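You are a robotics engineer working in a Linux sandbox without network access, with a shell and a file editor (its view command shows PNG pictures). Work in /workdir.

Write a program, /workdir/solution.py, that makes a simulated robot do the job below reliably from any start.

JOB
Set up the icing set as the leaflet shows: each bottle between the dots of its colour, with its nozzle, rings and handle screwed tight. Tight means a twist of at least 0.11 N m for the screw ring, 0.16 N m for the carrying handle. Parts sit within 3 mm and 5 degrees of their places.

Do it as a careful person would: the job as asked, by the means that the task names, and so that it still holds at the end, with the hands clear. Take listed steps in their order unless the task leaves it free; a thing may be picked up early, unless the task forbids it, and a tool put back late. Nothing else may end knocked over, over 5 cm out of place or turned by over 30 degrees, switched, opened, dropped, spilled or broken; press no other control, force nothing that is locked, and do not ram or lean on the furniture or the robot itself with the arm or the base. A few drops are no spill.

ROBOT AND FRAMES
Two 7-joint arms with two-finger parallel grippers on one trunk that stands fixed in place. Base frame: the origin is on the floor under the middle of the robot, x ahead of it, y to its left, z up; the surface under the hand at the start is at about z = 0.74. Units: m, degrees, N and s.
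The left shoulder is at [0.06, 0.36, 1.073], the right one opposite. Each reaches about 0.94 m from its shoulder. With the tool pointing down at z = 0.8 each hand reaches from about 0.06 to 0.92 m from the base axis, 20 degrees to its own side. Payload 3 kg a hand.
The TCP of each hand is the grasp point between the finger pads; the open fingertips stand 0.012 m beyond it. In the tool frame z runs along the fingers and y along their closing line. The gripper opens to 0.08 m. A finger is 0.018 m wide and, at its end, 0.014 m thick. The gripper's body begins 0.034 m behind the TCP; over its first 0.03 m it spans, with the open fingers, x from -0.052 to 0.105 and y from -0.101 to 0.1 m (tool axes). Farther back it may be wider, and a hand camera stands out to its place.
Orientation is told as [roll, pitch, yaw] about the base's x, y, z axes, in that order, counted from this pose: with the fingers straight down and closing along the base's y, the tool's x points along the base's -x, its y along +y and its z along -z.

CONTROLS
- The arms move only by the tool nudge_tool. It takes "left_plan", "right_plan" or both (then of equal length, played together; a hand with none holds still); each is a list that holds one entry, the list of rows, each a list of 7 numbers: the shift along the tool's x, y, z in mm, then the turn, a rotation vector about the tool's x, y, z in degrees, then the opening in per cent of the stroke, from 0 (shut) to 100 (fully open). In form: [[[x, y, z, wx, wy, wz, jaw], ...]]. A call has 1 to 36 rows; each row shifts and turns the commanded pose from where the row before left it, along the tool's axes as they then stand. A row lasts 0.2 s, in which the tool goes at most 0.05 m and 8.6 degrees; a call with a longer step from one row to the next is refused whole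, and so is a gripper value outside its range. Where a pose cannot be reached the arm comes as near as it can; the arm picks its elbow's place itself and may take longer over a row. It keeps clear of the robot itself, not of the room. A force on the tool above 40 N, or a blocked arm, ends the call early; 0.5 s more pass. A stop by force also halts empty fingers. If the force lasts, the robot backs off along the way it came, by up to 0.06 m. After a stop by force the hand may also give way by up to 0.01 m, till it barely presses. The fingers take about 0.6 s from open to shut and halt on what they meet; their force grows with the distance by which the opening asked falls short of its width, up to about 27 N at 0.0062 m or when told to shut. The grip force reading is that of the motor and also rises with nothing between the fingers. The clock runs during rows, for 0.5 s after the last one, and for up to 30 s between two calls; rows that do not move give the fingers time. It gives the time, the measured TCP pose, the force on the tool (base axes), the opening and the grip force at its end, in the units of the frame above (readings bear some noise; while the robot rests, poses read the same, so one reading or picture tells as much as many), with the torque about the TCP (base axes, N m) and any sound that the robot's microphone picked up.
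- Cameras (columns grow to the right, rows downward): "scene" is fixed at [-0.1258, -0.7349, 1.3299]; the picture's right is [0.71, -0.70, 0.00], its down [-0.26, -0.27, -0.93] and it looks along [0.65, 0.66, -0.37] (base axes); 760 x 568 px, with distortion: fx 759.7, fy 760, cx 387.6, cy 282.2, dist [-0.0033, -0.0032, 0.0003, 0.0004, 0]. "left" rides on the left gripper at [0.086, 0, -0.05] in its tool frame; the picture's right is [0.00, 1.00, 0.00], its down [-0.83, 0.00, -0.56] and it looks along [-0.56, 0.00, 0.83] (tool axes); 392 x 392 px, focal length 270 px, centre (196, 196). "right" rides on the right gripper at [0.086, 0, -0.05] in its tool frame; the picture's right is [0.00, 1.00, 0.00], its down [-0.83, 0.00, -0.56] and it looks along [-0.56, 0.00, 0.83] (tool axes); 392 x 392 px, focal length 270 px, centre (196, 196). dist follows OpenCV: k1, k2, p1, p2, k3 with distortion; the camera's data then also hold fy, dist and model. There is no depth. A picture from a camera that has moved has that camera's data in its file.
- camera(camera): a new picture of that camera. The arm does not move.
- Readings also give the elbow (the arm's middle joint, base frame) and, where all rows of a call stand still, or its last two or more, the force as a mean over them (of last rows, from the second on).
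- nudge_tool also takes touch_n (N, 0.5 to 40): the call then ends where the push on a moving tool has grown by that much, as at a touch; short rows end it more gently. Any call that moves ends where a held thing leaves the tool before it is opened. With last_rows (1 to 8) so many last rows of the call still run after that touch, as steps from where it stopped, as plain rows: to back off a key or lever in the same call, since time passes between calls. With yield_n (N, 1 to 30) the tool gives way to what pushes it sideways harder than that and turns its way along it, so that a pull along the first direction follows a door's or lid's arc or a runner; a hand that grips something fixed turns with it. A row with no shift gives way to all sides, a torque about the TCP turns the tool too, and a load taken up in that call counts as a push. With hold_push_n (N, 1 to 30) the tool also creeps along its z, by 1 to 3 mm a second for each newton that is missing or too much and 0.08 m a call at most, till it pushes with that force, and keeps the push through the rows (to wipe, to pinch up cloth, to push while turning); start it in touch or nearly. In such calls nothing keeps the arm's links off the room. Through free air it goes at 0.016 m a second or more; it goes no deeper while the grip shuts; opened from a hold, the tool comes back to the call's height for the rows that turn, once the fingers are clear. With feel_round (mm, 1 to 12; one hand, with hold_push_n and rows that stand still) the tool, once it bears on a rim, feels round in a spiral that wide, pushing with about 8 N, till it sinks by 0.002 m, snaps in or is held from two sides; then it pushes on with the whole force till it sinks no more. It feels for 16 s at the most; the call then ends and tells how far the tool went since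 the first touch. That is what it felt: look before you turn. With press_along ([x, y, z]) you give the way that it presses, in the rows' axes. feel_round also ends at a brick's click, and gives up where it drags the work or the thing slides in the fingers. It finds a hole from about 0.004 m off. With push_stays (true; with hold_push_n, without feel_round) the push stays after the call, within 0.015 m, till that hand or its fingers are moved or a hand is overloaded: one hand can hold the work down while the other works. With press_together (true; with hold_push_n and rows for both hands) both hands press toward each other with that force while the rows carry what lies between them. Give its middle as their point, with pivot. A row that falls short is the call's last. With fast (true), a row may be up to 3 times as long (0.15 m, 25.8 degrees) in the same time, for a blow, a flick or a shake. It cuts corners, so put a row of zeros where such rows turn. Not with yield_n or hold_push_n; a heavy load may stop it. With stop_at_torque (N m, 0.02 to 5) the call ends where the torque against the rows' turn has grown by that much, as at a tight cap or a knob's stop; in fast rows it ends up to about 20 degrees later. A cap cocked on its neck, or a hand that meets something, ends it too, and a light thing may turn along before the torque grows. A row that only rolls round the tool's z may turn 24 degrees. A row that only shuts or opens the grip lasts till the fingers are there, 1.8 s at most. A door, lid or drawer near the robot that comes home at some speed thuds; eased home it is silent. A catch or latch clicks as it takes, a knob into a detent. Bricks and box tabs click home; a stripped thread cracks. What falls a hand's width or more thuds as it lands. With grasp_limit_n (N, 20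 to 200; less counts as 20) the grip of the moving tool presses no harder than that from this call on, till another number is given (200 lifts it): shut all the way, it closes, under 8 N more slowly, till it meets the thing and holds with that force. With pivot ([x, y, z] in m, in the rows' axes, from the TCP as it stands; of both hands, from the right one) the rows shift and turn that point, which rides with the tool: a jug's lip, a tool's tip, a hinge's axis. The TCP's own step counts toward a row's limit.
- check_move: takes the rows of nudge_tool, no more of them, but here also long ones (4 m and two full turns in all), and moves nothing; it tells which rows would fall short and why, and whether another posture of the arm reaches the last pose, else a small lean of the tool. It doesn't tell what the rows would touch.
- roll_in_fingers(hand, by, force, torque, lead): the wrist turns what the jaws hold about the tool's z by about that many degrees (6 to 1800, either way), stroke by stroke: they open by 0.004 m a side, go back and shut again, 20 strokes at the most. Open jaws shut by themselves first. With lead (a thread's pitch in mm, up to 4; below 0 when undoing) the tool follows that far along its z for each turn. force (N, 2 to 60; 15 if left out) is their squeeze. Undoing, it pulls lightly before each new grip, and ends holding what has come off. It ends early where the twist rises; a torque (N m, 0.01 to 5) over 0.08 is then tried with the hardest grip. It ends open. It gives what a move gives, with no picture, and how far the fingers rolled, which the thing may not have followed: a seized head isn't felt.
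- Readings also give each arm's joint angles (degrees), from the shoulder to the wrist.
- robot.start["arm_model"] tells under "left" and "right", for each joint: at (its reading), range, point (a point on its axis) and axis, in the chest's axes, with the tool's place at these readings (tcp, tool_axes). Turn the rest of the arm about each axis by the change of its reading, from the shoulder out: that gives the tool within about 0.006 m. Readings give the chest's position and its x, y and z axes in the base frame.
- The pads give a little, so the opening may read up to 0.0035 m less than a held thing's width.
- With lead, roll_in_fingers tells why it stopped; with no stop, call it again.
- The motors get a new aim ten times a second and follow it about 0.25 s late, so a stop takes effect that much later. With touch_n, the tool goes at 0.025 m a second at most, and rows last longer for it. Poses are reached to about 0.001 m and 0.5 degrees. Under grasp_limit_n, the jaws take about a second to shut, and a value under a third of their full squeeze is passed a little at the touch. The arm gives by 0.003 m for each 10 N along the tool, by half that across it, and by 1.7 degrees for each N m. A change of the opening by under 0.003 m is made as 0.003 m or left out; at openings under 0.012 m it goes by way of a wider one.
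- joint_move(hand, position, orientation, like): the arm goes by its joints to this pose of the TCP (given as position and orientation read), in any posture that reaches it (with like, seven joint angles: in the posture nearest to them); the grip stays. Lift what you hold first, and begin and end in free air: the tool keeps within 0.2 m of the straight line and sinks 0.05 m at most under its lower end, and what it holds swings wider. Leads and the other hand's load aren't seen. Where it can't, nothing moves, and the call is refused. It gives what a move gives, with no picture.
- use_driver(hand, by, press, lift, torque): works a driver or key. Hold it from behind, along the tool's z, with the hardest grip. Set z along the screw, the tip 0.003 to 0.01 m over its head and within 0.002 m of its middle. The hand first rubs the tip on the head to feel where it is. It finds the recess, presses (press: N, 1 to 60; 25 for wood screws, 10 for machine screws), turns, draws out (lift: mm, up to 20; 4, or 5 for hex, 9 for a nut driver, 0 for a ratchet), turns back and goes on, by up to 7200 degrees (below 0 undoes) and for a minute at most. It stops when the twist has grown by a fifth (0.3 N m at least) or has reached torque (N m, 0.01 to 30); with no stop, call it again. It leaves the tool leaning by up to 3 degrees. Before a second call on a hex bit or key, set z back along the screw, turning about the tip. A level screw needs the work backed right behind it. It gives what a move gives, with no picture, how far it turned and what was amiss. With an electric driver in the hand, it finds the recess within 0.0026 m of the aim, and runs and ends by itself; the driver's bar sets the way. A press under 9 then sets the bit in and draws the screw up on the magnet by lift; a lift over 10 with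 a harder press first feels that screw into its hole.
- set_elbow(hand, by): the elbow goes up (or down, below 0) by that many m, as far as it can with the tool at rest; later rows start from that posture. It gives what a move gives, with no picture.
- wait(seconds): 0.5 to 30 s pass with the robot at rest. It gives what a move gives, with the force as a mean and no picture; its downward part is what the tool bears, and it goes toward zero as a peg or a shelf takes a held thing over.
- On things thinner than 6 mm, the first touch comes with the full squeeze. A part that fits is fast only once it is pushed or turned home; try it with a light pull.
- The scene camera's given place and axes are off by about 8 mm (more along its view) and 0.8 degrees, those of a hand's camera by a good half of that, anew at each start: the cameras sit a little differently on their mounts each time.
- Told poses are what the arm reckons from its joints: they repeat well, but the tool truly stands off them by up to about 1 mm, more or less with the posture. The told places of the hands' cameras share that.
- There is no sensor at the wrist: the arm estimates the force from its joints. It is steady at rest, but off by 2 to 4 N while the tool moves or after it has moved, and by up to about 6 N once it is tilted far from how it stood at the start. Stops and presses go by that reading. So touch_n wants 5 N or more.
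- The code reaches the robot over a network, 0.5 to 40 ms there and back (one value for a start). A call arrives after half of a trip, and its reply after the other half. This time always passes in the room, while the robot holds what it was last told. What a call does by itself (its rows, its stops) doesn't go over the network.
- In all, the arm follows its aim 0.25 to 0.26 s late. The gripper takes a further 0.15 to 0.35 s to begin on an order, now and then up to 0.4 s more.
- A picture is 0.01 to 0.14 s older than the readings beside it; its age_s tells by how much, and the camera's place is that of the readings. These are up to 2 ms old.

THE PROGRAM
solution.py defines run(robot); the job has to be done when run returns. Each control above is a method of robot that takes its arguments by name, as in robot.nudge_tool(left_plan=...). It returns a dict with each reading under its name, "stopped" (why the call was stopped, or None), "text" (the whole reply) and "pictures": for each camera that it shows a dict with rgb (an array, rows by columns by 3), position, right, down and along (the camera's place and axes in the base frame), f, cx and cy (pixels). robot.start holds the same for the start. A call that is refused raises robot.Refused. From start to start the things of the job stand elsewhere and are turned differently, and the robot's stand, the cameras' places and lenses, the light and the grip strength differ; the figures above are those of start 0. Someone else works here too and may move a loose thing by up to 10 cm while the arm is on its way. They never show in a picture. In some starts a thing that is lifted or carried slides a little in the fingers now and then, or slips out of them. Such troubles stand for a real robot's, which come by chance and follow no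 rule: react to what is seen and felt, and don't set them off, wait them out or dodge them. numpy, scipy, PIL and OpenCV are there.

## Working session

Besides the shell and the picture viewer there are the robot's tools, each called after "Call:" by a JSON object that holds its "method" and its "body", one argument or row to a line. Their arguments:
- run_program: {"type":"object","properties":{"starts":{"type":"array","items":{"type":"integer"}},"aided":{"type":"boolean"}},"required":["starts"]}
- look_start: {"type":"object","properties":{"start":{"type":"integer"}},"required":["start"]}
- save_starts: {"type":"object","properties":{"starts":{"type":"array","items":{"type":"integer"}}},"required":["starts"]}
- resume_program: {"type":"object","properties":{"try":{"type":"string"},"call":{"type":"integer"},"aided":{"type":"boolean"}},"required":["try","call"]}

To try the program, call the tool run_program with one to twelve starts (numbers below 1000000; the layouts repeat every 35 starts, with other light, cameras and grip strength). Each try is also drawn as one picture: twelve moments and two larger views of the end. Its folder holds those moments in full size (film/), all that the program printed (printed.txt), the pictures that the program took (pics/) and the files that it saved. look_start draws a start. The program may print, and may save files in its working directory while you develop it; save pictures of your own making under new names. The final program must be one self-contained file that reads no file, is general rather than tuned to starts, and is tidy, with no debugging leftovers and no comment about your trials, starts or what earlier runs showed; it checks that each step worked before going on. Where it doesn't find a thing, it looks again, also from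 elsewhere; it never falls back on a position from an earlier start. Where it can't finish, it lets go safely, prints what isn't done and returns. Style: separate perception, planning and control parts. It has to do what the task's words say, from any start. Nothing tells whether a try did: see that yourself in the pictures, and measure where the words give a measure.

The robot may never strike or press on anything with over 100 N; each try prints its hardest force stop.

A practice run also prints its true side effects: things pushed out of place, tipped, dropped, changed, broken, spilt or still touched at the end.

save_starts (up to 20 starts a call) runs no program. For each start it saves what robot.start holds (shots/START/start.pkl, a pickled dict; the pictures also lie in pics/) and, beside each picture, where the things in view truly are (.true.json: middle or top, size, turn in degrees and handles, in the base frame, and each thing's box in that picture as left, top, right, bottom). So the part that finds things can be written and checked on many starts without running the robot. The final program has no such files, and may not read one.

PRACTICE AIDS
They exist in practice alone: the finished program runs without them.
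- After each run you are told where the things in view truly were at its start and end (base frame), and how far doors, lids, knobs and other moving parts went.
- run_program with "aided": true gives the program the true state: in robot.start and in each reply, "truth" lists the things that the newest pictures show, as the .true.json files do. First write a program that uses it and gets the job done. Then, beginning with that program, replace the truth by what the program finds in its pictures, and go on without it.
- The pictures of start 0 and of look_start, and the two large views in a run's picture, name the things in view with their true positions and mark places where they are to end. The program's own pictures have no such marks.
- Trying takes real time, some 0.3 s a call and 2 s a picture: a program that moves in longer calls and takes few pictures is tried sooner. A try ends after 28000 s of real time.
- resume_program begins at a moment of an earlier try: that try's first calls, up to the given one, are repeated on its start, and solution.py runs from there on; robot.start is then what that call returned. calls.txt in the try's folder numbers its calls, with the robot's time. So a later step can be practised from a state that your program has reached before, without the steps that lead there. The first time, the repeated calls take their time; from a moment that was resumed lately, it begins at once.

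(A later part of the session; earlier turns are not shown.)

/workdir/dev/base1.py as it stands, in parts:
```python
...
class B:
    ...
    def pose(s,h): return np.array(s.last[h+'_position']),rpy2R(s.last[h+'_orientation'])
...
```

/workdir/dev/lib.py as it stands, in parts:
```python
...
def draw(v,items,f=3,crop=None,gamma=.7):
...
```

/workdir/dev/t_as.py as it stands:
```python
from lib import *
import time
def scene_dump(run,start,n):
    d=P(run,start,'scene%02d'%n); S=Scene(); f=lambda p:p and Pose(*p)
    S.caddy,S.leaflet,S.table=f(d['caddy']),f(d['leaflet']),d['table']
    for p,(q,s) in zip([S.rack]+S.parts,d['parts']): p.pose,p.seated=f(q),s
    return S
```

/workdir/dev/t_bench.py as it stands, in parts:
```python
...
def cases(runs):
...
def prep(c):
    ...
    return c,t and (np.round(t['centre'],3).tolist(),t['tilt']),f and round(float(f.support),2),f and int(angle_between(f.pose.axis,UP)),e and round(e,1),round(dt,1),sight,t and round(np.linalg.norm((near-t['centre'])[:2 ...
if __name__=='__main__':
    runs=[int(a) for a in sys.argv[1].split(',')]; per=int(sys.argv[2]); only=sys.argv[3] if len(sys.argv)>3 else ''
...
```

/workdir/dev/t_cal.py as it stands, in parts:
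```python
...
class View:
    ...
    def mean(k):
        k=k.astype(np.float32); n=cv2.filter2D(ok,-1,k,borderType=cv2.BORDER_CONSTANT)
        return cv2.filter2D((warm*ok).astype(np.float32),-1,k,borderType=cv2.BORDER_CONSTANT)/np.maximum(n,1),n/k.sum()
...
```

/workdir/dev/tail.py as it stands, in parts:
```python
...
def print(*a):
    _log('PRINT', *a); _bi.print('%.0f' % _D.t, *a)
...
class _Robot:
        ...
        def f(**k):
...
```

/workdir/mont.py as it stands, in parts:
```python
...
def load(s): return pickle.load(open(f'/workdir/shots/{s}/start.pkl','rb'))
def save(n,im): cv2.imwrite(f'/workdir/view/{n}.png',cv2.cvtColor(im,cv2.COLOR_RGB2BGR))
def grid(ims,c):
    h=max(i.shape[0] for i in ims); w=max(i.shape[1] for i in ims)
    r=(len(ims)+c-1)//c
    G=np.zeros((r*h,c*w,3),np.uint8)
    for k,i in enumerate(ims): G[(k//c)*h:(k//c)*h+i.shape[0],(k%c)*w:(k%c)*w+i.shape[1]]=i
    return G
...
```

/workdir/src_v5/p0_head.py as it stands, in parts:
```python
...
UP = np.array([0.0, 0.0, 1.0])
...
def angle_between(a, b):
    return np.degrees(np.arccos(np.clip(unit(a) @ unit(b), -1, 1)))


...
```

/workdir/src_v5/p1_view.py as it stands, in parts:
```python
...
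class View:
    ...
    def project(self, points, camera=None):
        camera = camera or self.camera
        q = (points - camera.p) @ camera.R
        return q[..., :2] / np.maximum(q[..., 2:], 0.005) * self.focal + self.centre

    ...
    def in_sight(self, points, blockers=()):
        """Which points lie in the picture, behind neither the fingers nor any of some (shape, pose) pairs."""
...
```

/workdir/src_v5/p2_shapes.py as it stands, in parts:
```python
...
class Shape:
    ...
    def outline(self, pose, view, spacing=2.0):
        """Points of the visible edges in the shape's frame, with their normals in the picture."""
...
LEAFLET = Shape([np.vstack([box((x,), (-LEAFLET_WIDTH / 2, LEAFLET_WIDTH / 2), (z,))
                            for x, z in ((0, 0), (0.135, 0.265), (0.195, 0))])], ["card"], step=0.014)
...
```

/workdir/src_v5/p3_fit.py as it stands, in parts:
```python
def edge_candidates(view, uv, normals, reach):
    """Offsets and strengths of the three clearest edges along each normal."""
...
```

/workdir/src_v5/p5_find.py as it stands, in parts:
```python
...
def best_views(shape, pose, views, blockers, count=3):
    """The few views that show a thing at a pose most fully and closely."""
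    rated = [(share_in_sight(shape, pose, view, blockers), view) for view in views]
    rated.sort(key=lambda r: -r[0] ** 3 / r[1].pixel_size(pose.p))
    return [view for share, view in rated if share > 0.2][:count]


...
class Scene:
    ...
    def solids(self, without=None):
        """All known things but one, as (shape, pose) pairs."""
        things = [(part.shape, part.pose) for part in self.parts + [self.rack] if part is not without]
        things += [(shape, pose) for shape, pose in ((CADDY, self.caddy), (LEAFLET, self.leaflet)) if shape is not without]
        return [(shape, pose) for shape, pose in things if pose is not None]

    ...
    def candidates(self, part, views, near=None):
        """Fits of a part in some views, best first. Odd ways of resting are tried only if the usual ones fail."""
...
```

Call:
{"method": "run_program", "body": {
  "starts": [17,19,21,22,23,24],
  "aided": true
}}

```text
start 17: the program ran to its end; ended at 741 s after 373 calls; force stops 0; side effects: none; picture: runs/018_start17/film.png
truly, at the start (base frame, m): marble caddy middle [0.649, 0.205, 0.764], turned 8.0 degrees; chocolate icing bottle middle [0.608, 0.497, 0.789], turned 23.0 degrees; silver star nozzle middle [0.805, -0.013, 0.767], turned -88.0 degrees; pink icing bottle middle [0.808, 0.356, 0.789], turned 174.0 degrees; gold round nozzle middle [0.8, 0.097, 0.767], turned -88.0 degrees; green icing bottle middle [0.616, 0.367, 0.789], turned -75.0 degrees; blue leaf nozzle middle [0.803, 0.042, 0.767], turned -88.0 degrees; screw ring middle [0.613, 0.042, 0.747], turned -88.0 degrees; screw ring middle [0.67, 0.065, 0.747], turned -83.0 degrees; screw ring middle [0.716, -0.052, 0.747], turned -119.0 degrees; carrying handle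 middle [0.807, -0.071, 0.824], turned -88.0 degrees; icing set leaflet middle [0.97, 0.387, 0.873], turned -88.0 degrees
truly, at the end (base frame, m): marble caddy middle [0.649, 0.205, 0.764], turned 8.0 degrees; chocolate icing bottle middle [0.596, 0.225, 0.799], turned 68.0 degrees; silver star nozzle middle [0.596, 0.225, 0.861], turned -132.0 degrees; pink icing bottle middle [0.657, 0.15, 0.799], turned 98.0 degrees; gold round nozzle middle [0.657, 0.15, 0.861], turned -100.0 degrees; green icing bottle middle [0.692, 0.239, 0.799], turned -51.0 degrees; blue leaf nozzle middle [0.692, 0.239, 0.861], turned -82.0 degrees; screw ring middle [0.692, 0.239, 0.852], turned -169.0 degrees; screw ring middle [0.657, 0.15, 0.852], turned -84.0 degrees; screw ring middle [0.596, 0.225, 0.852], turned -41.0 degrees; carrying handle middle [0.649, 0.205, 0.85], turned -48.0 degrees
741 The icing set is assembled.
sim 741 real 1078 calls 373 views 95

start 19: the program ran to its end; ended at 981 s after 459 calls; force stops 0; side effects: none; picture: runs/018_start19/film.png
truly, at the start (base frame, m): marble caddy middle [0.542, 0.218, 0.764], turned 7.0 degrees; chocolate icing bottle middle [0.654, 0.45, 0.789], turned -118.0 degrees; silver star nozzle middle [0.704, -0.079, 0.767], turned -102.0 degrees; pink icing bottle middle [0.639, 0.373, 0.789], turned -70.0 degrees; gold round nozzle middle [0.726, 0.029, 0.767], turned -102.0 degrees; green icing bottle middle [0.511, 0.394, 0.789], turned -112.0 degrees; blue leaf nozzle middle [0.715, -0.025, 0.767], turned -102.0 degrees; screw ring middle [0.446, 0.046, 0.747], turned -69.0 degrees; screw ring middle [0.498, -0.032, 0.747], turned -158.0 degrees; screw ring middle [0.586, -0.09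, 0.747], turned 79.0 degrees; carrying handle middle [0.692, -0.136, 0.824], turned -102.0 degrees; icing set leaflet middle [0.844, 0.39, 0.873], turned -99.0 degrees; nozzle rack middle [0.709, -0.054, 0.753], turned -102.0 degrees
truly, at the end (base frame, m): marble caddy middle [0.542, 0.218, 0.764], turned 7.0 degrees; chocolate icing bottle middle [0.491, 0.241, 0.799], turned -113.0 degrees; silver star nozzle middle [0.492, 0.241, 0.861], turned -34.0 degrees; pink icing bottle middle [0.548, 0.163, 0.799], turned -83.0 degrees; gold round nozzle middle [0.548, 0.164, 0.861], turned 144.0 degrees; green icing bottle middle [0.587, 0.251, 0.799], turned 127.0 degrees; blue leaf nozzle middle [0.587, 0.251, 0.861], turned -85.0 degrees; screw ring middle [0.548, 0.163, 0.852], turned -70.0 degrees; screw ring middle [0.587, 0.251, 0.852], turned -122.0 degrees; screw ring middle [0.491, 0.241, 0.852], turned 107.0 degrees; carrying handle middle [0.542, 0.218, 0.85], turned -77.0 degrees
981 The icing set is assembled.
sim 981 real 1443 calls 459 views 109

start 21: the program ran to its end; ended at 1413 s after 626 calls; force stops 0; side effects: none; picture: runs/018_start21/film.png
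truly, at the start (base frame, m): marble caddy middle [0.64, 0.197, 0.764], turned 11.0 degrees; chocolate icing bottle middle [0.64, 0.441, 0.789], turned -84.0 degrees; silver star nozzle middle [0.779, -0.11, 0.767], turned -88.0 degrees; pink icing bottle middle [0.761, 0.401, 0.789], turned -70.0 degrees; gold round nozzle middle [0.774, -0.001, 0.767], turned -88.0 degrees; green icing bottle middle [0.687, 0.357, 0.789], turned -75.0 degrees; blue leaf nozzle middle [0.776, -0.055, 0.767], turned -88.0 degrees; screw ring middle [0.622, 0.027, 0.747], turned -96.0 degrees; screw ring middle [0.565, -0.024, 0.747], turned -70.0 degrees; screw ring middle [0.579, -0.103, 0.747], turned -157.0 degrees; carrying handle middle [0.781, -0.168, 0.824], turned -88.0 degrees; icing set leaflet middle [0.934, 0.23, 0.873], turned -92.0 degrees
truly, at the end (base frame, m): marble caddy middle [0.64, 0.197, 0.764], turned 11.0 degrees; chocolate icing bottle middle [0.588, 0.216, 0.799], turned -110.0 degrees; silver star nozzle middle [0.587, 0.216, 0.861], turned 30.0 degrees; pink icing bottle middle [0.651, 0.142, 0.799], turned 12.0 degrees; gold round nozzle middle [0.651, 0.142, 0.861], turned 86.0 degrees; green icing bottle middle [0.683, 0.233, 0.799], turned -49.0 degrees; blue leaf nozzle middle [0.682, 0.233, 0.861], turned 34.0 degrees; screw ring middle [0.651, 0.142, 0.852], turned -89.0 degrees; screw ring middle [0.683, 0.233, 0.852], turned -40.0 degrees; screw ring middle [0.588, 0.216, 0.852], turned -134.0 degrees; carrying handle middle [0.64, 0.197, 0.85], turned 19.0 degrees
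1413 The icing set is assembled.
sim 1413 real 2172 calls 626 views 150

start 22: the program ran to its end; ended at 1428 s after 618 calls; force stops 0; side effects: none; picture: runs/018_start22/film.png
truly, at the start (base frame, m): marble caddy middle [0.471, 0.154, 0.764], turned -2.0 degrees; chocolate icing bottle middle [0.696, 0.406, 0.789], turned -85.0 degrees; silver star nozzle middle [0.736, -0.137, 0.767], turned -109.0 degrees; pink icing bottle middle [0.638, 0.225, 0.789], turned -119.0 degrees; gold round nozzle middle [0.772, -0.033, 0.767], turned -109.0 degrees; green icing bottle middle [0.683, 0.305, 0.789], turned -30.0 degrees; blue leaf nozzle middle [0.754, -0.085, 0.767], turned -109.0 degrees; screw ring middle [0.699, 0.108, 0.747], turned -54.0 degrees; screw ring middle [0.592, -0.032, 0.747], turned -82.0 degrees; screw ring middle [0.579, -0.157, 0.747], turned -75.0 degrees; carrying handle middle [0.717, -0.192, 0.824], turned -109.0 degrees; nozzle rack middle [0.744, -0.113, 0.753], turned -109.0 degrees; icing set leaflet middle [0.857, 0.362, 0.873], turned -92.0 degrees
truly, at the end (base frame, m): marble caddy middle [0.471, 0.154, 0.764], turned -2.0 degrees; chocolate icing bottle middle [0.424, 0.184, 0.799], turned -32.0 degrees; silver star nozzle middle [0.424, 0.184, 0.861], turned 170.0 degrees; pink icing bottle middle [0.469, 0.098, 0.799], turned -92.0 degrees; gold round nozzle middle [0.469, 0.099, 0.861], turned -90.0 degrees; green icing bottle middle [0.52, 0.181, 0.799], turned -62.0 degrees; blue leaf nozzle middle [0.52, 0.181, 0.861], turned 119.0 degrees; screw ring middle [0.888, -0.012, 0.756], turned 171.0 degrees; screw ring middle [0.424, 0.184, 0.852], turned -41.0 degrees; screw ring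 middle [0.469, 0.098, 0.852], turned -67.0 degrees; carrying handle middle [0.471, 0.154, 0.85], turned -67.0 degrees
1428 Not done: ring green.
sim 1428 real 2158 calls 618 views 170

start 23: the program ran to its end; ended at 651 s after 312 calls; force stops 0; side effects: none; picture: runs/018_start23/film.png
truly, at the start (base frame, m): marble caddy middle [0.609, 0.139, 0.764], turned -98.0 degrees; chocolate icing bottle middle [0.666, 0.427, 0.789], turned -56.0 degrees; silver star nozzle middle [0.687, -0.18, 0.767], turned -90.0 degrees; pink icing bottle middle [0.689, 0.309, 0.789], turned -4.0 degrees; gold round nozzle middle [0.687, -0.07, 0.767], turned -90.0 degrees; green icing bottle middle [0.444, 0.208, 0.789], turned -54.0 degrees; blue leaf nozzle middle [0.687, -0.125, 0.767], turned -90.0 degrees; screw ring middle [0.609, -0.015, 0.747], turned -52.0 degrees; screw ring middle [0.506, -0.08, 0.747], turned -98.0 degrees; screw ring middle [0.533, -0.151, 0.747], turned 140.0 degrees; carrying handle middle [0.686, -0.238, 0.824], turned -90.0 degrees; icing set leaflet middle [0.875, 0.187, 0.873], turned -91.0 degrees; nozzle rack middle [0.687, -0.155, 0.753], turned -90.0 degrees
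truly, at the end (base frame, m): marble caddy middle [0.609, 0.139, 0.764], turned -98.0 degrees; chocolate icing bottle middle [0.643, 0.183, 0.799], turned -129.0 degrees; silver star nozzle middle [0.643, 0.183, 0.861], turned 76.0 degrees; pink icing bottle middle [0.553, 0.148, 0.799], turned 82.0 degrees; gold round nozzle middle [0.554, 0.148, 0.861], turned -72.0 degrees; green icing bottle middle [0.631, 0.087, 0.799], turned 22.0 degrees; blue leaf nozzle middle [0.631, 0.087, 0.861], turned -51.0 degrees; screw ring middle [0.553, 0.148, 0.852], turned -91.0 degrees; screw ring middle [0.631, 0.087, 0.852], turned -97.0 degrees; screw ring middle [0.643, 0.183, 0.852], turned 168.0 degrees; carrying handle middle [0.609, 0.139, 0.85], turned -57.0 degrees
651 The icing set is assembled.
sim 651 real 971 calls 312 views 69

start 24: the program ran to its end; ended at 906 s after 426 calls; force stops 0; side effects: none; picture: runs/018_start24/film.png
truly, at the start (base frame, m): marble caddy middle [0.563, 0.198, 0.764], turned -79.0 degrees; chocolate icing bottle middle [0.578, 0.485, 0.789], turned -73.0 degrees; silver star nozzle middle [0.768, -0.043, 0.767], turned -106.0 degrees; pink icing bottle middle [0.642, 0.378, 0.789], turned -92.0 degrees; gold round nozzle middle [0.799, 0.062, 0.767], turned -106.0 degrees; green icing bottle middle [0.494, 0.366, 0.789], turned -127.0 degrees; blue leaf nozzle middle [0.784, 0.009, 0.767], turned -106.0 degrees; screw ring middle [0.602, 0.043, 0.747], turned 28.0 degrees; screw ring middle [0.553, -0.03, 0.747], turned 172.0 degrees; screw ring middle [0.539, -0.085, 0.747], turned -74.0 degrees; carrying handle middle [0.752, -0.099, 0.824], turned -106.0 degrees; nozzle rack middle [0.775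, -0.019, 0.753], turned -106.0 degrees; icing set leaflet middle [0.822, 0.375, 0.873], turned -85.0 degrees
truly, at the end (base frame, m): marble caddy middle [0.563, 0.198, 0.764], turned -79.0 degrees; chocolate icing bottle middle [0.581, 0.251, 0.799], turned -109.0 degrees; silver star nozzle middle [0.581, 0.251, 0.861], turned -121.0 degrees; pink icing bottle middle [0.509, 0.187, 0.799], turned -168.0 degrees; gold round nozzle middle [0.509, 0.187, 0.861], turned 175.0 degrees; green icing bottle middle [0.601, 0.156, 0.799], turned -138.0 degrees; blue leaf nozzle middle [0.601, 0.156, 0.861], turned -85.0 degrees; screw ring middle [0.509, 0.187, 0.852], turned 48.0 degrees; screw ring middle [0.601, 0.156, 0.852], turned -178.0 degrees; screw ring middle [0.581, 0.251, 0.852], turned -45.0 degrees; carrying handle middle [0.563, 0.198, 0.85], turned -61.0 degrees
906 The icing set is assembled.
sim 906 real 1337 calls 426 views 101
```

```bash
cd /workdir; ./S 18 | cut -c1-420
```

```text
## 018_start17

88.0 DROP green bottle 0.124 f.50/87(90,e19) f.83/90(90,e1) f.78/89(90,e1) relay elbow f.85/90(90,e1) f.77/90(90,e1) relay green bottle ok t2 166s 
254.2 DROP chocolate bottle 0.135 f.76/0(0,e1) f.77/0(0,e1) chocolate bottle ok t2 71s 
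343.1 DROP blue nozzle 0.039 f.91/0(0,e1) f.78/0(0,e2) blue nozzle ok t2 54s 
399.4 DROP silver nozzle 0.011 f.83/0(0,e1) f.82/0(0,e1) silver nozzle ok t2 65s 
467.1 DROP ring 0.003 f.94/0(0,e1) f.86/0(0,e1) ring pink ok t2 84s 
554.8 DROP ring 0.105 f.92/0(0,e1) f.90/0(0,e1) ring green ok t2 75s 
621.7 DROP ring 0.100 f.89/0(0,e1) f.89/0(0,e2) ring chocolate ok t2 61s relay 
683.8 DROP handle 0.110 f.89/0(0,e2) f.88/0(0,e2) handle ok t2 68s
## 018_start19

66.0 DROP pink bottle 0.005 f.86/0(0,e1) f.84/0(0,e1) pink bottle ok t2 132s 
145.1 DROP green bottle 0.062 f.78/0(0,e1) f.79/0(0,e1) green bottle ok t2 61s 
207.5 DROP chocolate bottle 0.103 f.78/0(0,e1) f.75/0(0,e1) chocolate bottle ok t2 68s 
274.6 DROP gold nozzle 0.093 f.68/176(180,e1) f.63/180(180,e1) relay hand_over elbow gold nozzle ok t2 122s 
397.5 DROP blue nozzle 0.065 f.86/0(0,e2) f.84/0(0,e2) blue nozzle ok t2 53s 
453.1 DROP silver nozzle 0.061 elbow f.65/103(105,e1) f.65/105(105,e1) relay 
532.8 DROP handle 0.048 f.83/0(0,e1) f.82/0(0,e0) relay f.68/106(105,e1) f.73/104(105,e1) relay hand_over elbow silver nozzle ok t3 313s 
761.6 DROP ring 0.057 elbow f.89/0(0,e1) f.87/0(0,e1) ring pink ok t2 75s elbow 
844.7 DROP ring 0.076 f.89/0(0,e1) f.83/0(0,e1) ring green ok t2 64s 
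906.0 DROP ring 0.003 f.94/0(0,e1) f.90/0(0,e1) ring chocolate ok t2 60s
## 018_start21
!61.6 the held thing left the tool put_aside pink bottle ok t2 113s 
124.7 DROP green bottle 0.039 f.78/91(90,e1) f.88/90(90,e2) drag f.86/90(90,e2) f.84/90(90,e1) relay f.85/90(90,e1) f.81/89(90,e2) relay !254.0 the fingers did not close on the green bottl f.81/90(90,e1) f.89/90(90,e1) relay f.88/90(90,e2) f.83/90(90,e1) relay elbow !349.3 the held thing left the tool f.88/90(90,e1) f.86/90(90,e2) relay elbow green bottle ok t4 318s 
444.9 DROP chocolate bottle 0.023 f.84/0(0,e1) chocolate bottle ok t2 76s elbow 
529.0 DROP gold nozzle 0.105 f.77/104(105,e0) f.73/105(105,e1) relay hand_over gold nozzle ok t2 134s 
653.8 DROP blue nozzle 0.046 f.75/86(84,e2) f.80/83(84,e1) drag f.43/106(78,e13) f.94/0(0,e1) f.85/0(0,e2) f.78/72(78,e2) f.75/75(78,e2) relay elbow f.94/0(0,e1) relay drag f.62/109(76,e12) f.92/0(0,e1) f.90/0(0,e0) f.80/72(76,e1) f.81/74(76,e1) drag f.80/73(78,e1) f.79/73(78,e1) relay f.84/105(104,e2) f.77/102(104,e2) relay hand_over elbow blue nozzle ok t2 398s elbow 
1087.0 DROP ring 0.013 f.92/0(0,e1) f.87/0(0,e1) ring pink ok t2 74s 
1167.9 DROP ring 0.018 f.91/0(0,e1) f.86/0(0,e1) ring green ok t2 62s 
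1225.3 DROP ring 0.100 f.90/0(0,e1) f.92/0(0,e1) ring chocolate ok t2 66s relay elbow f.96/0(0,e2) relay 
1297.5 DROP handle 0.135 f.89/0(0,e0) f.84/0(0,e0) relay !1334.0 the held thing left the tool f.84/0(0,e1) f.83/0(0,e1) relay handle ok t3 132s
## 018_start22

64.2 DROP pink bottle 0.087 f.93/91(90,e1) f.89/90(90,e1) relay elbow f.87/89(90,e1) relay WRIST elbow pink bottle ok t2 183s !198.0 the held thing left the tool put_aside elbow 
223.8 DROP green bottle 0.134 f.87/0(0,e1) f.85/0(0,e1) green bottle ok t3 117s elbow 
321.7 DROP chocolate bottle 0.056 f.84/0(0,e1) f.87/0(0,e1) chocolate bottle ok t2 67s 
384.4 DROP gold nozzle 0.079 f.87/0(0,e1) f.81/0(0,e2) gold nozzle ok t2 58s 
436.9 DROP blue nozzle 0.063 f.87/105(105,e0) f.81/105(105,e1) relay f.85/105(104,e1) f.80/104(104,e2) relay hand_over !529.3 the held thing left the tool elbow f.87/105(105,e1) f.76/103(105,e1) relay hand_over elbow blue nozzle ok t3 208s relay elbow 
659.8 DROP handle 0.012 f.88/0(0,e1) f.87/0(0,e1) relay 
733.4 DROP silver nozzle 0.097 f.79/106(105,e1) f.62/106(105,e1) relay !802.9 the held thing left the tool f.94/0(0,e1) relay hand_over elbow silver nozzle ok t4 255s f.91/0(0,e1) elbow !949.4 the held thing left the tool f.60/89(0,e147) f.64/84(0,e75) f.39/0(0,e101) f.59/90(0,e147) f.44/90(0,e111) f.42/88(0,e93) f.54/82(0,e81) f.75/89(0,e115) !1055.4 the ring could not be made out. f.54/88(0,e94) f.40/88(0,e93) f.54
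1351.3 DROP ring 0.044 f.94/0(0,e1) f.90/0(0,e1) ring chocolate ok t2 71s
## 018_start23

98.8 DROP green bottle 0.108 f.88/0(0,e2) f.86/0(0,e2) green bottle ok t2 76s 
172.7 DROP chocolate bottle 0.021 f.86/0(0,e2) f.86/0(0,e1) chocolate bottle ok t2 57s elbow 
284.5 DROP silver nozzle 0.034 f.58/107(106,e2) f.60/106(106,e1) relay elbow 
363.7 DROP handle 0.136 f.85/0(0,e1) relay hand_over silver nozzle ok t3 187s elbow f.83/0(0,e2) relay 
570.1 DROP ring 0.081 elbow f.87/0(0,e2) f.90/0(0,e2) ring chocolate ok t2 118s
## 018_start24

87.0 DROP green bottle 0.015 f.89/91(90,e1) f.90/90(90,e1) drag f.90/90(90,e1) f.88/90(90,e1) relay f.90/90(90,e1) f.87/90(90,e1) relay elbow green bottle ok t2 172s 
264.7 DROP chocolate bottle 0.019 f.82/0(0,e2) f.82/0(0,e1) chocolate bottle ok t2 66s 
327.1 DROP gold nozzle 0.045 f.68/84(90,e1) f.68/94(90,e2) drag f.47/105(104,e13) f.85/0(0,e2) f.95/0(0,e1) f.90/0(0,e2) f.64/105(104,e1) f.75/103(104,e1) relay f.71/105(104,e1) f.75/105(104,e1) relay elbow hand_over elbow gold nozzle ok t2 247s 
577.8 DROP blue nozzle 0.004 f.92/0(0,e1) f.87/0(0,e1) f.92/0(0,e1) f.89/0(0,e1) blue nozzle ok t2 60s 
637.2 DROP silver nozzle 0.073 f.79/0(0,e1) f.83/0(0,e1) silver nozzle ok t2 66s elbow 
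760.9 DROP ring 0.071 f.89/0(0,e0) f.93/0(0,e0) ring chocolate ok t2 85s 
850.5 DROP handle 0.117 f.80/0(0,e1) handle ok t2 67s
```

```bash
cd /workdir; ./L 18 22 925 1340 230 | grep -v "refit\|  #\| #[0-9]\|DUMP" | head -70; ./L 18 22 935 955 200 | grep "#"
```

```text
 927.1 INSERTED ring [-0.2,0.6,-1.4]
 931.0 STEP ring pink ok tries 1 43s
 931.0 == screw_ring green
 931.0 plan ring 0.1s (left,cost 0.24,[0.015,0.0,0.047,0.0],[0.699,0.109,0.754],[0.61,-0.06,38.39,78.96],[0.52,0.181,0.861],[0.41,0.0,28.96,48.71])
 931.0 -- take ring
 946.0 -- insert
 949.4 PRINT Setback: stopped in row 12 (left hand): the held thing left the tool; the commanded pose is now the measured one.
 952.5 == search ring
 959.4 find ring [108,109] 7.3s | 0.60 at [0.5474,0.2046,0.7882] tilt 89.4 err [78.4,106.6,-63.8] tilt 0 | 0.55 at [0.5036,0.2107,0.7913] tilt 99.8 err [34.6,112.7,-60.7] tilt 0
 959.4 == search_caddy
 973.2 caddy sup 0.83 seen 0.58 [-0.3,-0.0,0.1] [0.4707,0.1541,0.7404] turn 0.0
 973.2 caddy sup 0.83 seen 0.58 [-0.3,-0.0,0.1] [0.4707,0.1541,0.7404] turn 0.0
 973.2 caddy sup 0.83 seen 0.58 [0.0,0.0,-0.0] [0.4708,0.1541,0.7404] turn 0.0
 973.2 caddy sup 0.83 seen 0.58 [0.0,0.0,-0.0] [0.4708,0.1541,0.7404] turn 0.0
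 973.2 == screw_ring green
 973.2 -- inspect ring
 978.6 find ring [112,113] 5.8s | 0.64 at [0.4991,0.1236,0.7888] tilt 84.2 err [30.1,25.6,-63.2] tilt 0 | 0.36 at [0.5069,0.2435,0.7933] tilt 88.4 err [37.9,145.5,-58.7] tilt 0
 978.6 -- inspect ring
 990.1 find ring [114,115] 7.1s | 0.39 at [0.4212,0.1867,0.845] tilt 0.1 err [-47.8,88.7,-7.0] tilt 0 | 0.37 at [0.4859,0.2174,0.7976] tilt 93.6 err [16.9,119.4,-54.4] tilt 0
 990.1 == search ring
1004.1 find ring [116,117] 5.0s | 0.59 at [0.5476,0.2041,0.7879] tilt 89.6 err [78.6,106.1,-64.1] tilt 0 | 0.43 at [0.5424,0.116,0.7965] tilt 87.9 err [73.4,18.0,-55.5] tilt 0
1004.1 -- inspect ring
1014.1 find ring [118,119] 5.6s | 0.44 at [0.5457,0.1489,0.7905] tilt 90.0 err [76.7,50.9,-61.5] tilt 0 | 0.36 at [0.5063,0.2435,0.7919] tilt 88.3 err [37.3,145.5,-60.1] tilt 0
1014.1 == search ring
1025.9 find ring [120,121] 5.3s | 0.42 at [0.5423,0.1152,0.7966] tilt 88.0 err [73.3,17.2,-55.4] tilt 0 | 0.29 at [0.4796,0.2196,0.7923] tilt 93.0 err [10.6,121.6,-59.7] tilt 0
1039.2 find ring [120,121,122,123] 9.1s | 0.54 at [0.4177,0.0821,0.7909] tilt 82.3 err [-51.3,-15.9,-61.1] tilt 0 | 0.53 at [0.4341,0.0671,0.7903] tilt 84.2 err [-34.9,-30.9,-61.7] tilt 0
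1039.2 -- inspect ring
1055.4 find ring [124,125] 7.8s | 0.75 at [0.4668,0.196,0.792] tilt 89.1 err [-2.2,98.0,-60.0] tilt 0 | 0.69 at [0.4725,0.2053,0.7926] tilt 88.0 err [3.5,107.3,-59.4] tilt 0
1055.4 PRINT Setback: the ring could not be made out.
1055.4 == screw_ring green
1055.4 -- inspect ring
1073.3 find ring [126,127] 9.2s | 0.54 at [0.3977,0.1058,0.7912] tilt 88.0 err [-71.3,7.8,-60.8] tilt 0 | 0.46 at [0.4336,0.2439,0.7928] tilt 89.0 err [-35.4,145.9,-59.2] tilt 0
1073.3 == search ring
1087.8 find ring [128,129] 6.6s | 0.40 at [0.5421,0.1154,0.7971] tilt 88.3 err [73.1,17.4,-54.9] tilt 0 | 0.28 at [0.4792,0.2203,0.7909] tilt 92.8 err [10.2,122.3,-61.1] tilt 0
1102.4 find ring [128,129,130,131] 8.3s | 0.54 at [0.4337,0.0675,0.7903] tilt 84.2 err [-35.3,-30.5,-61.7] tilt 0 | 0.42 at [0.5437,0.1162,0.7922] tilt 89.2 err [74.7,18.2,-59.8] tilt 0
1102.4 -- inspect ring
1117.9 find ring [132,133] 8.6s | 0.52 at [0.4233,0.2267,0.7902] tilt 93.8 err [-45.7,128.7,-61.8] tilt 0 | 0.51 at [0.4753,0.1302,0.7921] tilt 94.2 err [6.3,32.2,-59.9] tilt 0
1117.9 == search ring
1131.3 find ring [134,135] 6.2s | 0.41 at [0.5423,0.116,0.7974] tilt 88.2 err [73.3,18.0,-54.6] tilt 0 | 0.28 at [0.56,0.1633,0.7896] tilt 91.2 err [91.0,65.3,-62.4] tilt 0
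1145.5 find ring [134,135,136,137] 8.5s | 0.46 at [0.5318,0.2248,0.788] tilt 89.5 err [62.8,126.8,-64.0] tilt 0 | 0.42 at [0.5336,0.1194,0.7904] tilt 92.6 err [64.6,21.4,-61.6] tilt 0
1145.5 -- inspect ring
1163.3 find ring [138,139] 7.3s | 0.38 at [0.4685,0.1453,0.7835] tilt 180.0 err [-0.5,47.3,-68.5] tilt 0 | 0.38 at [0.4184,0.1888,0.8523] tilt 0.0 err [-50.6,90.8,0.3] tilt 0
1163.3 == search ring
1175.7 find ring [140,141] 6.4s | 0.29 at [0.5155,0.1826,0.8463] tilt 0.0 err [46.5,84.6,-5.7] tilt 0 | 0.27 at [0.4726,0.2085,0.7865] tilt 90.6 err [3.6,110.5,-65.5] tilt 0
1190.2 find ring [140,141,142,143] 10.4s | 0.42 at [0.5334,0.119,0.7918] tilt 92.6 err [64.4,21.0,-60.2] tilt 0 | 0.41 at [0.5439,0.1175,0.7942] tilt 89.3 err [74.9,19.5,-57.8] tilt 0
1190.2 PRINT Setback: the ring could not be made out.
1190.2 == screw_ring green
1190.2 -- inspect ring
1209.2 find ring [144,145] 7.8s | 0.51 at [0.5524,0.1823,0.7909] tilt 86.6 err [83.4,84.3,-61.1] tilt 0 | 0.38 at [0.4255,0.1865,0.8452] tilt 0.1 err [-43.5,88.5,-6.8] tilt 0
1209.2 == search ring
1221.9 find ring [146,147] 6.5s | 0.28 at [0.4799,0.219,0.7934] tilt 89.4 err [10.9,121.0,-58.6] tilt 0 | 0.26 at [0.5153,0.1834,0.8464] tilt 0.0 err [46.3,85.4,-5.6] tilt 0
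1236.5 find ring [146,147,148,149] 8.8s | 0.39 at [0.4213,0.1786,0.8455] tilt 0.0 err [-47.7,80.6,-6.5] tilt 0 | 0.39 at [0.4119,0.1258,0.7885] tilt 90.1 err [-57.1,27.8,-63.5] tilt 0
1236.5 -- inspect ring
1256.3 find ring [150,151] 8.4s | 0.37 at [0.378,0.1424,0.7896] tilt 91.3 err [-91.0,44.4,-62.4] tilt 0 | 0.36 at [0.418,0.0843,0.7881] tilt 90.8 err [-51.0,-13.7,-63.9] tilt 0
1256.3 == search ring
1269.8 find ring [152,153] 5.6s | 0.31 at [0.4795,0.2186,0.7939] tilt 94.3 err [10.5,120.6,-58.1] tilt 0 | 0.29 at [0.5595,0.1632,0.791] tilt 90.1 err [90.5,65.2,-61.0] tilt 0
1283.4 find ring [152,153,154,155] 9.0s | 0.35 at [0.5913,-0.0239,0.7568] tilt 94.6 err [-0.7,8.1,9.8] tilt 0 | 0.30 at [0.4794,0.2108,0.7916] tilt 90.4 err [10.4,112.8,-60.4] tilt 0
1283.4 -- inspect ring
1301.1 find ring [156,157] 6.7s | 0.51 at [0.7004,-0.1147,0.7657] tilt 48.0 err [108.4,-82.7,18.7] tilt 0 | 0.51 at [0.7005,-0.1146,0.7657] tilt 48.0 err [108.5,-82.6,18.7] tilt 0
1301.1 == search ring
1313.1 find ring [158,159] 5.3s | 0.28 at [0.4796,0.2193,0.7926] tilt 91.3 err [10.6,121.3,-59.4] tilt 0 | 0.27 at [0.5597,0.1622,0.7894] tilt 91.7 err [90.7,64.2,-62.6] tilt 0
1326.4 find ring [158,159,160,161] 8.0s | 0.30 at [0.5238,0.1774,0.8473] tilt 0.0 err [54.8,79.4,-4.7] tilt 0 | 0.30 at [0.4788,0.2087,0.7941] tilt 88.8 err [9.8,110.7,-57.9] tilt 0
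1326.4 PRINT Setback: the ring was not found.
1326.4 STEP ring green FAILED tries 4 395s
1326.4 == screw_ring chocolate
1326.4 plan ring 0.2s (right,cost 0.19,[0.015,0.0,0.047,0.0],[0.592,-0.032,0.754],[0.55,0.18,30.16,-40.1],[0.422,0.184,0.86],[0.57,0.0,43.13,-63.67])
1326.4 -- take ring
 935.0 #450 nudge r 17 [0.3412,-0.4703,1.0792] [0.0,0.0,0.0] F [0.9,-0.1,0.8] op 0.0472 {head pan,tilt: [6.9,49.0]}
 938.8 #451 nudge l 16 [0.6979,0.1088,0.8535] [-0.0,0.0,-100.0] F [0.7,0.9,-0.3] op 0.0499 {head pan,tilt: [6.9,49.0]}
 940.0 #453 nudge l 3 [0.6983,0.1093,0.7948] [-0.0,0.0,-100.0] F [-0.2,-0.9,1.0] op 0.0468 {head pan,tilt: [6.9,49.0]}
 943.3 #454 nudge l 14 {touch_n: 12} [0.699,0.1091,0.7545] [-0.0,0.0,-100.0] F [1.6,0.6,0.0] op 0.0468 {head pan,tilt: [6.9,49.0]}
 944.9 #455 nudge l 1 [0.6989,0.1092,0.7544] [-0.0,0.0,-100.0] F [1.6,0.7,-0.1] op 0.0328 {head pan,tilt: [6.9,49.0]}
 946.0 #456 nudge l 3 [0.6993,0.1092,0.784] [-0.0,0.0,-100.0] F [-1.3,-0.6,-1.1] op 0.0328 {head pan,tilt: [6.9,49.0]}
 949.4 #457 nudge l 18 [0.6067,0.1463,0.9243] [0.0,-0.0,-85.0] F [1.1,0.1,0.6] op 0.0 STOP stopped in row 12 (left hand): the held thing left the tool; the commanded pose is now the measured one {head
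 950.1 #458 nudge l 1 [0.6067,0.1462,0.9241] [0.0,0.0,-85.0] F [1.1,0.3,0.6] op 0.0 {head pan,tilt: [6.9,49.0]}
 951.2 #459 nudge l 1 [0.6068,0.1462,0.9241] [0.0,0.0,-85.0] F [1.2,0.2,0.6] op 0.0468 {head pan,tilt: [6.9,49.0]}
 952.5 #460 nudge l 4 [0.6065,0.1468,1.0245] [0.0,0.0,-85.0] F [0.4,0.0,-0.2] op 0.0468 {head pan,tilt: [6.9,49.0]}
```

```bash
cd /workdir; grep -n "DUMP\|find ring" runs/018_start22/log.txt | awk '$2>950 && $2<1060' | cut -c1-70; cd dev; cat > t_fp.py <<'E'
from t_bench import *
C=[c for c in cases([int(sys.argv[1])]) if c[1]==int(sys.argv[2]) and c[5][0] in map(int,sys.argv[3:])]
ims=[]
for c in C:
    if len(c[5])>2: continue
    S,part,views,near,t=prep(c); F=S.candidates(part,views,near); print(c,[(round(f.support,2),round(f.seen,2)) for f in F[:3]])
    ims+=[lab(draw(v,[(part.shape,F[0].pose)],2,260),v.n) for v in views]
save('a',grid(ims,4))
E
python t_fp.py 18 22 108 112 124 126
```

```text
905: 952.5     DUMP 32 search
911: 959.4     find ring [108, 109] 7.3s | 0.60 at [0.5474, 0.2046, 0.
927: 973.2     DUMP 33 inspect
933: 978.6     find ring [112, 113] 5.8s | 0.64 at [0.4991, 0.1236, 0.
934: 978.6     DUMP 34 inspect
940: 990.1     find ring [114, 115] 7.1s | 0.39 at [0.4212, 0.1867, 0.
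941: 990.1     DUMP 35 search
(18, 22, 32, 'search', 'ring', [108, 109]) [(np.float64(0.6), 0.57), (np.float64(0.55), 0.64), (np.float64(0.39), 1.0)]
(18, 22, 33, 'inspect', 'ring', [112, 113]) [(np.float64(0.64), 0.54), (np.float64(0.36), 1.0), (np.float64(0.36), 1.0)]
(18, 22, 38, 'inspect', 'ring', [124, 125]) [(np.float64(0.75), 1.0), (np.float64(0.69), 1.0), (np.float64(0.46), 1.0)]
(18, 22, 39, 'inspect', 'ring', [126, 127]) [(np.float64(0.6), 0.47), (np.float64(0.54), 0.7), (np.float64(0.54), 1.0)]
```

View /workdir/view/a.png

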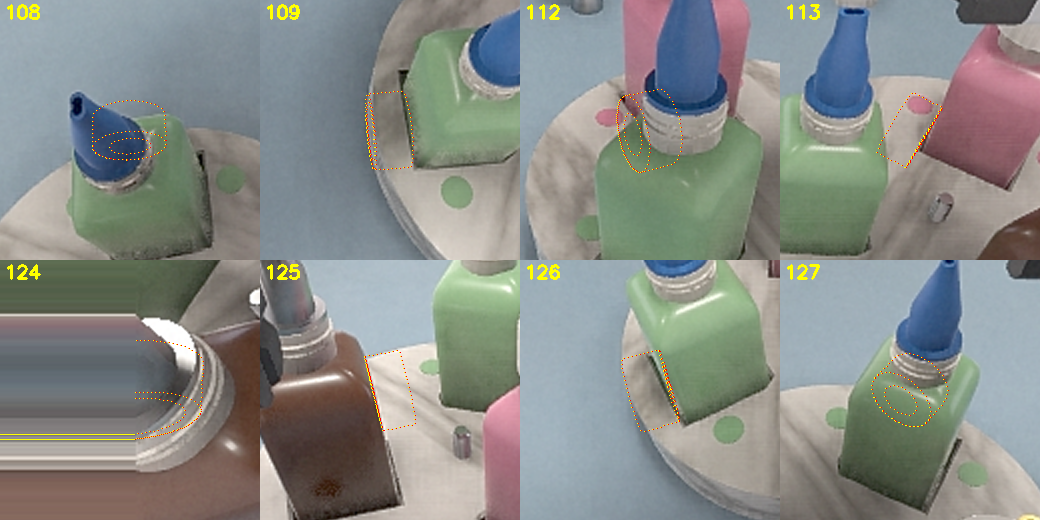

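```bash
cd /workdir/dev; cat > t_feat.py <<'E'
from t_bench import *
def feats(S,part,pose,views):
    bl=S.solids(part); tot=[];nov=[];per=[]
    for v in best_views(part.shape,pose,views,bl):
        X,N=part.shape.outline(pose,v); k=v.in_sight(pose@X,bl); uv=v.project(pose@X)[k]; N=N[k]
        if k.sum()<5: continue
        off,st=edge_candidates(v,uv,N,2.0); s=(np.minimum(st/.45,1)*np.exp(-.5*(off/.9)**2)).max(1)
        known=np.vstack([v.project(q@sh.outline(q,v,1.0)[0]) for sh,q in bl if sh is not LEAFLET])
        far=KDTree(known).query(uv)[0]>2.5
        w=1/np.array([len(x) for x in KDTree(uv).query_ball_point(uv,1.2)])
        tot.append(np.c_[s,far,w]); per.append(k.mean())
    if not tot: return 0,0,0,0,0
    s,far,w=np.vstack(tot).T
    return s.mean(),(s*w).sum()/w.sum(),(s*far*w).sum()/max((far*w).sum(),1),(far*w).sum()/w.sum(),sorted(per+[0,0])[-2]
def one2(c):
    S,part,views,near,t=prep(c); F=S.candidates(part,views,near); out=[]; seen=[]
    for f in F[:4]:
        m=f.pose@part.shape.middle
        if any(np.linalg.norm(m-q)<.01 for q in seen): continue
        seen.append(m); e=np.linalg.norm(m-t['centre'])*1e3 if t else 999
        out.append((c,e,f.support,int(angle_between(f.pose.axis,UP)),*feats(S,part,f.pose,views),(f.pose.p,f.pose.R)))
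    return out
if __name__=='__main__':
    C=cases([16,17,18]); n=collections.Counter(); sel=[]
    for c in C:
        k=c[:2]+c[3:5]; n[k]+=1
        if n[k]<=(8 if c[:2]==(18,22) else 3) and ('ring' in c[4] or 'silver' in c[4] or n[k]==1 and c[0]==18): sel.append(c)
    print(len(sel))
    with mp.Pool(2) as p: R=sum(p.map(one2,sel,1),[])
    pickle.dump(R,open('feat.pkl','wb'))
E
export OMP_NUM_THREADS=1 OPENBLAS_NUM_THREADS=1; time python t_feat.py; cat > t_feat2.py <<'E'
import pickle,numpy as np
R=pickle.load(open('feat.pkl','rb'))
f=lambda r:'%s %s %s e%.0f sup %.2f tilt %d | raw %.2f dedup %.2f novel %.2f share %.2f second %.2f'%(r[0][:2],r[0][4],r[0][5],*r[1:9])
T=[r for r in R if r[1]<5]; F=[r for r in R if r[1]>12]
print('true',len(T)); [print(' ',f(r)) for r in sorted(T,key=lambda r:min(r[2],r[6]))[:12]]
print('true, second low',sum(r[8]<.3 for r in T),sum(r[8]<.3 for r in T if r[0][3]=='inspect'))
print('false',len(F)); [print(' ',f(r)) for r in sorted(F,key=lambda r:-r[2])[:22]]
E
python t_feat2.py
```

```text
126
true 110
  (17, 16) silver nozzle [49, 50, 51, 52] e3 sup 0.35 tilt 105 | raw 0.34 dedup 0.36 novel 0.36 share 1.00 second 1.00
  (17, 14) silver nozzle [150, 151] e1 sup 0.53 tilt 0 | raw 0.51 dedup 0.52 novel 0.56 share 0.78 second 1.00
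  (17, 16) silver nozzle [49, 50] e1 sup 0.53 tilt 101 | raw 0.58 dedup 0.59 novel 0.59 share 1.00 second 0.56
  (18, 23) silver nozzle [40, 41] e2 sup 0.58 tilt 106 | raw 0.57 dedup 0.59 novel 0.62 share 0.82 second 0.78
  (18, 22) silver nozzle [90, 91] e1 sup 0.62 tilt 105 | raw 0.54 dedup 0.59 novel 0.59 share 1.00 second 1.00
  (18, 23) silver nozzle [42, 43] e1 sup 0.60 tilt 105 | raw 0.60 dedup 0.61 novel 0.60 share 0.90 second 1.00
  (18, 19) gold nozzle [45, 46] e1 sup 0.63 tilt 179 | raw 0.67 dedup 0.66 novel 0.66 share 1.00 second 1.00
  (18, 19) silver nozzle [62, 63] e1 sup 0.65 tilt 103 | raw 0.65 dedup 0.66 novel 0.65 share 0.94 second 1.00
  (18, 19) silver nozzle [64, 65] e1 sup 0.65 tilt 105 | raw 0.66 dedup 0.66 novel 0.66 share 0.95 second 1.00
  (18, 19) silver nozzle [75, 76] e1 sup 0.68 tilt 105 | raw 0.68 dedup 0.69 novel 0.69 share 1.00 second 1.00
  (17, 16) silver nozzle [53, 54] e1 sup 0.68 tilt 105 | raw 0.68 dedup 0.68 novel 0.68 share 1.00 second 1.00
  (18, 24) gold nozzle [50, 51] e2 sup 0.68 tilt 94 | raw 0.71 dedup 0.72 novel 0.73 share 0.95 second 0.97
true, second low 0 0
false 177
  (18, 22) ring [124, 125] e470 sup 0.75 tilt 89 | raw 0.76 dedup 0.49 novel 0.42 share 0.78 second 0.00
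  (18, 22) ring [124, 125] e470 sup 0.69 tilt 87 | raw 0.69 dedup 0.33 novel 0.31 share 0.91 second 0.00
  (18, 21) ring [114, 115] e175 sup 0.66 tilt 91 | raw 0.66 dedup 0.45 novel 0.52 share 0.84 second 0.85
  (18, 22) ring [112, 113] e412 sup 0.64 tilt 84 | raw 0.69 dedup 0.57 novel 0.35 share 0.33 second 0.00
  (18, 24) silver nozzle [77, 78] e196 sup 0.63 tilt 105 | raw 0.63 dedup 0.64 novel 0.77 share 0.57 second 0.00
  (17, 12) ring [77, 78] e169 sup 0.62 tilt 90 | raw 0.62 dedup 0.42 novel 0.22 share 0.44 second 1.00
  (18, 22) ring [134, 135] e406 sup 0.62 tilt 89 | raw 0.68 dedup 0.58 novel 0.39 share 0.36 second 0.00
  (18, 22) ring [108, 109] e405 sup 0.60 tilt 89 | raw 0.68 dedup 0.57 novel 0.31 share 0.38 second 0.00
  (18, 22) ring [126, 127] e408 sup 0.60 tilt 92 | raw 0.58 dedup 0.54 novel 0.33 share 0.30 second 0.00
  (17, 14) silver nozzle [152, 153] e18 sup 0.60 tilt 122 | raw 0.64 dedup 0.61 novel 0.61 share 1.00 second 0.42
  (18, 22) ring [128, 129] e403 sup 0.59 tilt 89 | raw 0.67 dedup 0.56 novel 0.45 share 0.38 second 0.00
  (18, 22) ring [120, 121] e405 sup 0.59 tilt 89 | raw 0.67 dedup 0.57 novel 0.35 share 0.37 second 0.00
  (18, 22) ring [116, 117] e405 sup 0.59 tilt 89 | raw 0.67 dedup 0.57 novel 0.32 share 0.37 second 0.00
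  (18, 22) ring [118, 119] e414 sup 0.56 tilt 87 | raw 0.56 dedup 0.50 novel 0.22 share 0.34 second 0.00
  (18, 22) ring [108, 109] e446 sup 0.55 tilt 99 | raw 0.38 dedup 0.38 novel 0.14 share 0.51 second 0.31
  (18, 22) ring [126, 127] e412 sup 0.54 tilt 83 | raw 0.58 dedup 0.33 novel 0.11 share 0.50 second 0.00
  (18, 22) ring [126, 127] e505 sup 0.54 tilt 87 | raw 0.54 dedup 0.27 novel 0.25 share 0.86 second 0.00
  (18, 22) ring [120, 121, 122, 123] e481 sup 0.54 tilt 82 | raw 0.46 dedup 0.27 novel 0.27 share 0.74 second 0.26
  (18, 22) ring [128, 129, 130, 131] e462 sup 0.54 tilt 84 | raw 0.53 dedup 0.34 novel 0.29 share 0.72 second 0.00
  (18, 22) pink bottle [13, 14] e20 sup 0.53 tilt 88 | raw 0.53 dedup 0.61 novel 0.61 share 1.00 second 1.00
  (18, 22) ring [120, 121, 122, 123] e462 sup 0.53 tilt 84 | raw 0.51 dedup 0.32 novel 0.27 share 0.68 second 0.00
  (18, 22) ring [132, 133] e523 sup 0.52 tilt 93 | raw 0.52 dedup 0.35 novel 0.12 share 0.63 second 0.00
real	3m35.625s
user	6m58.226s
sys	0m4.937s
```

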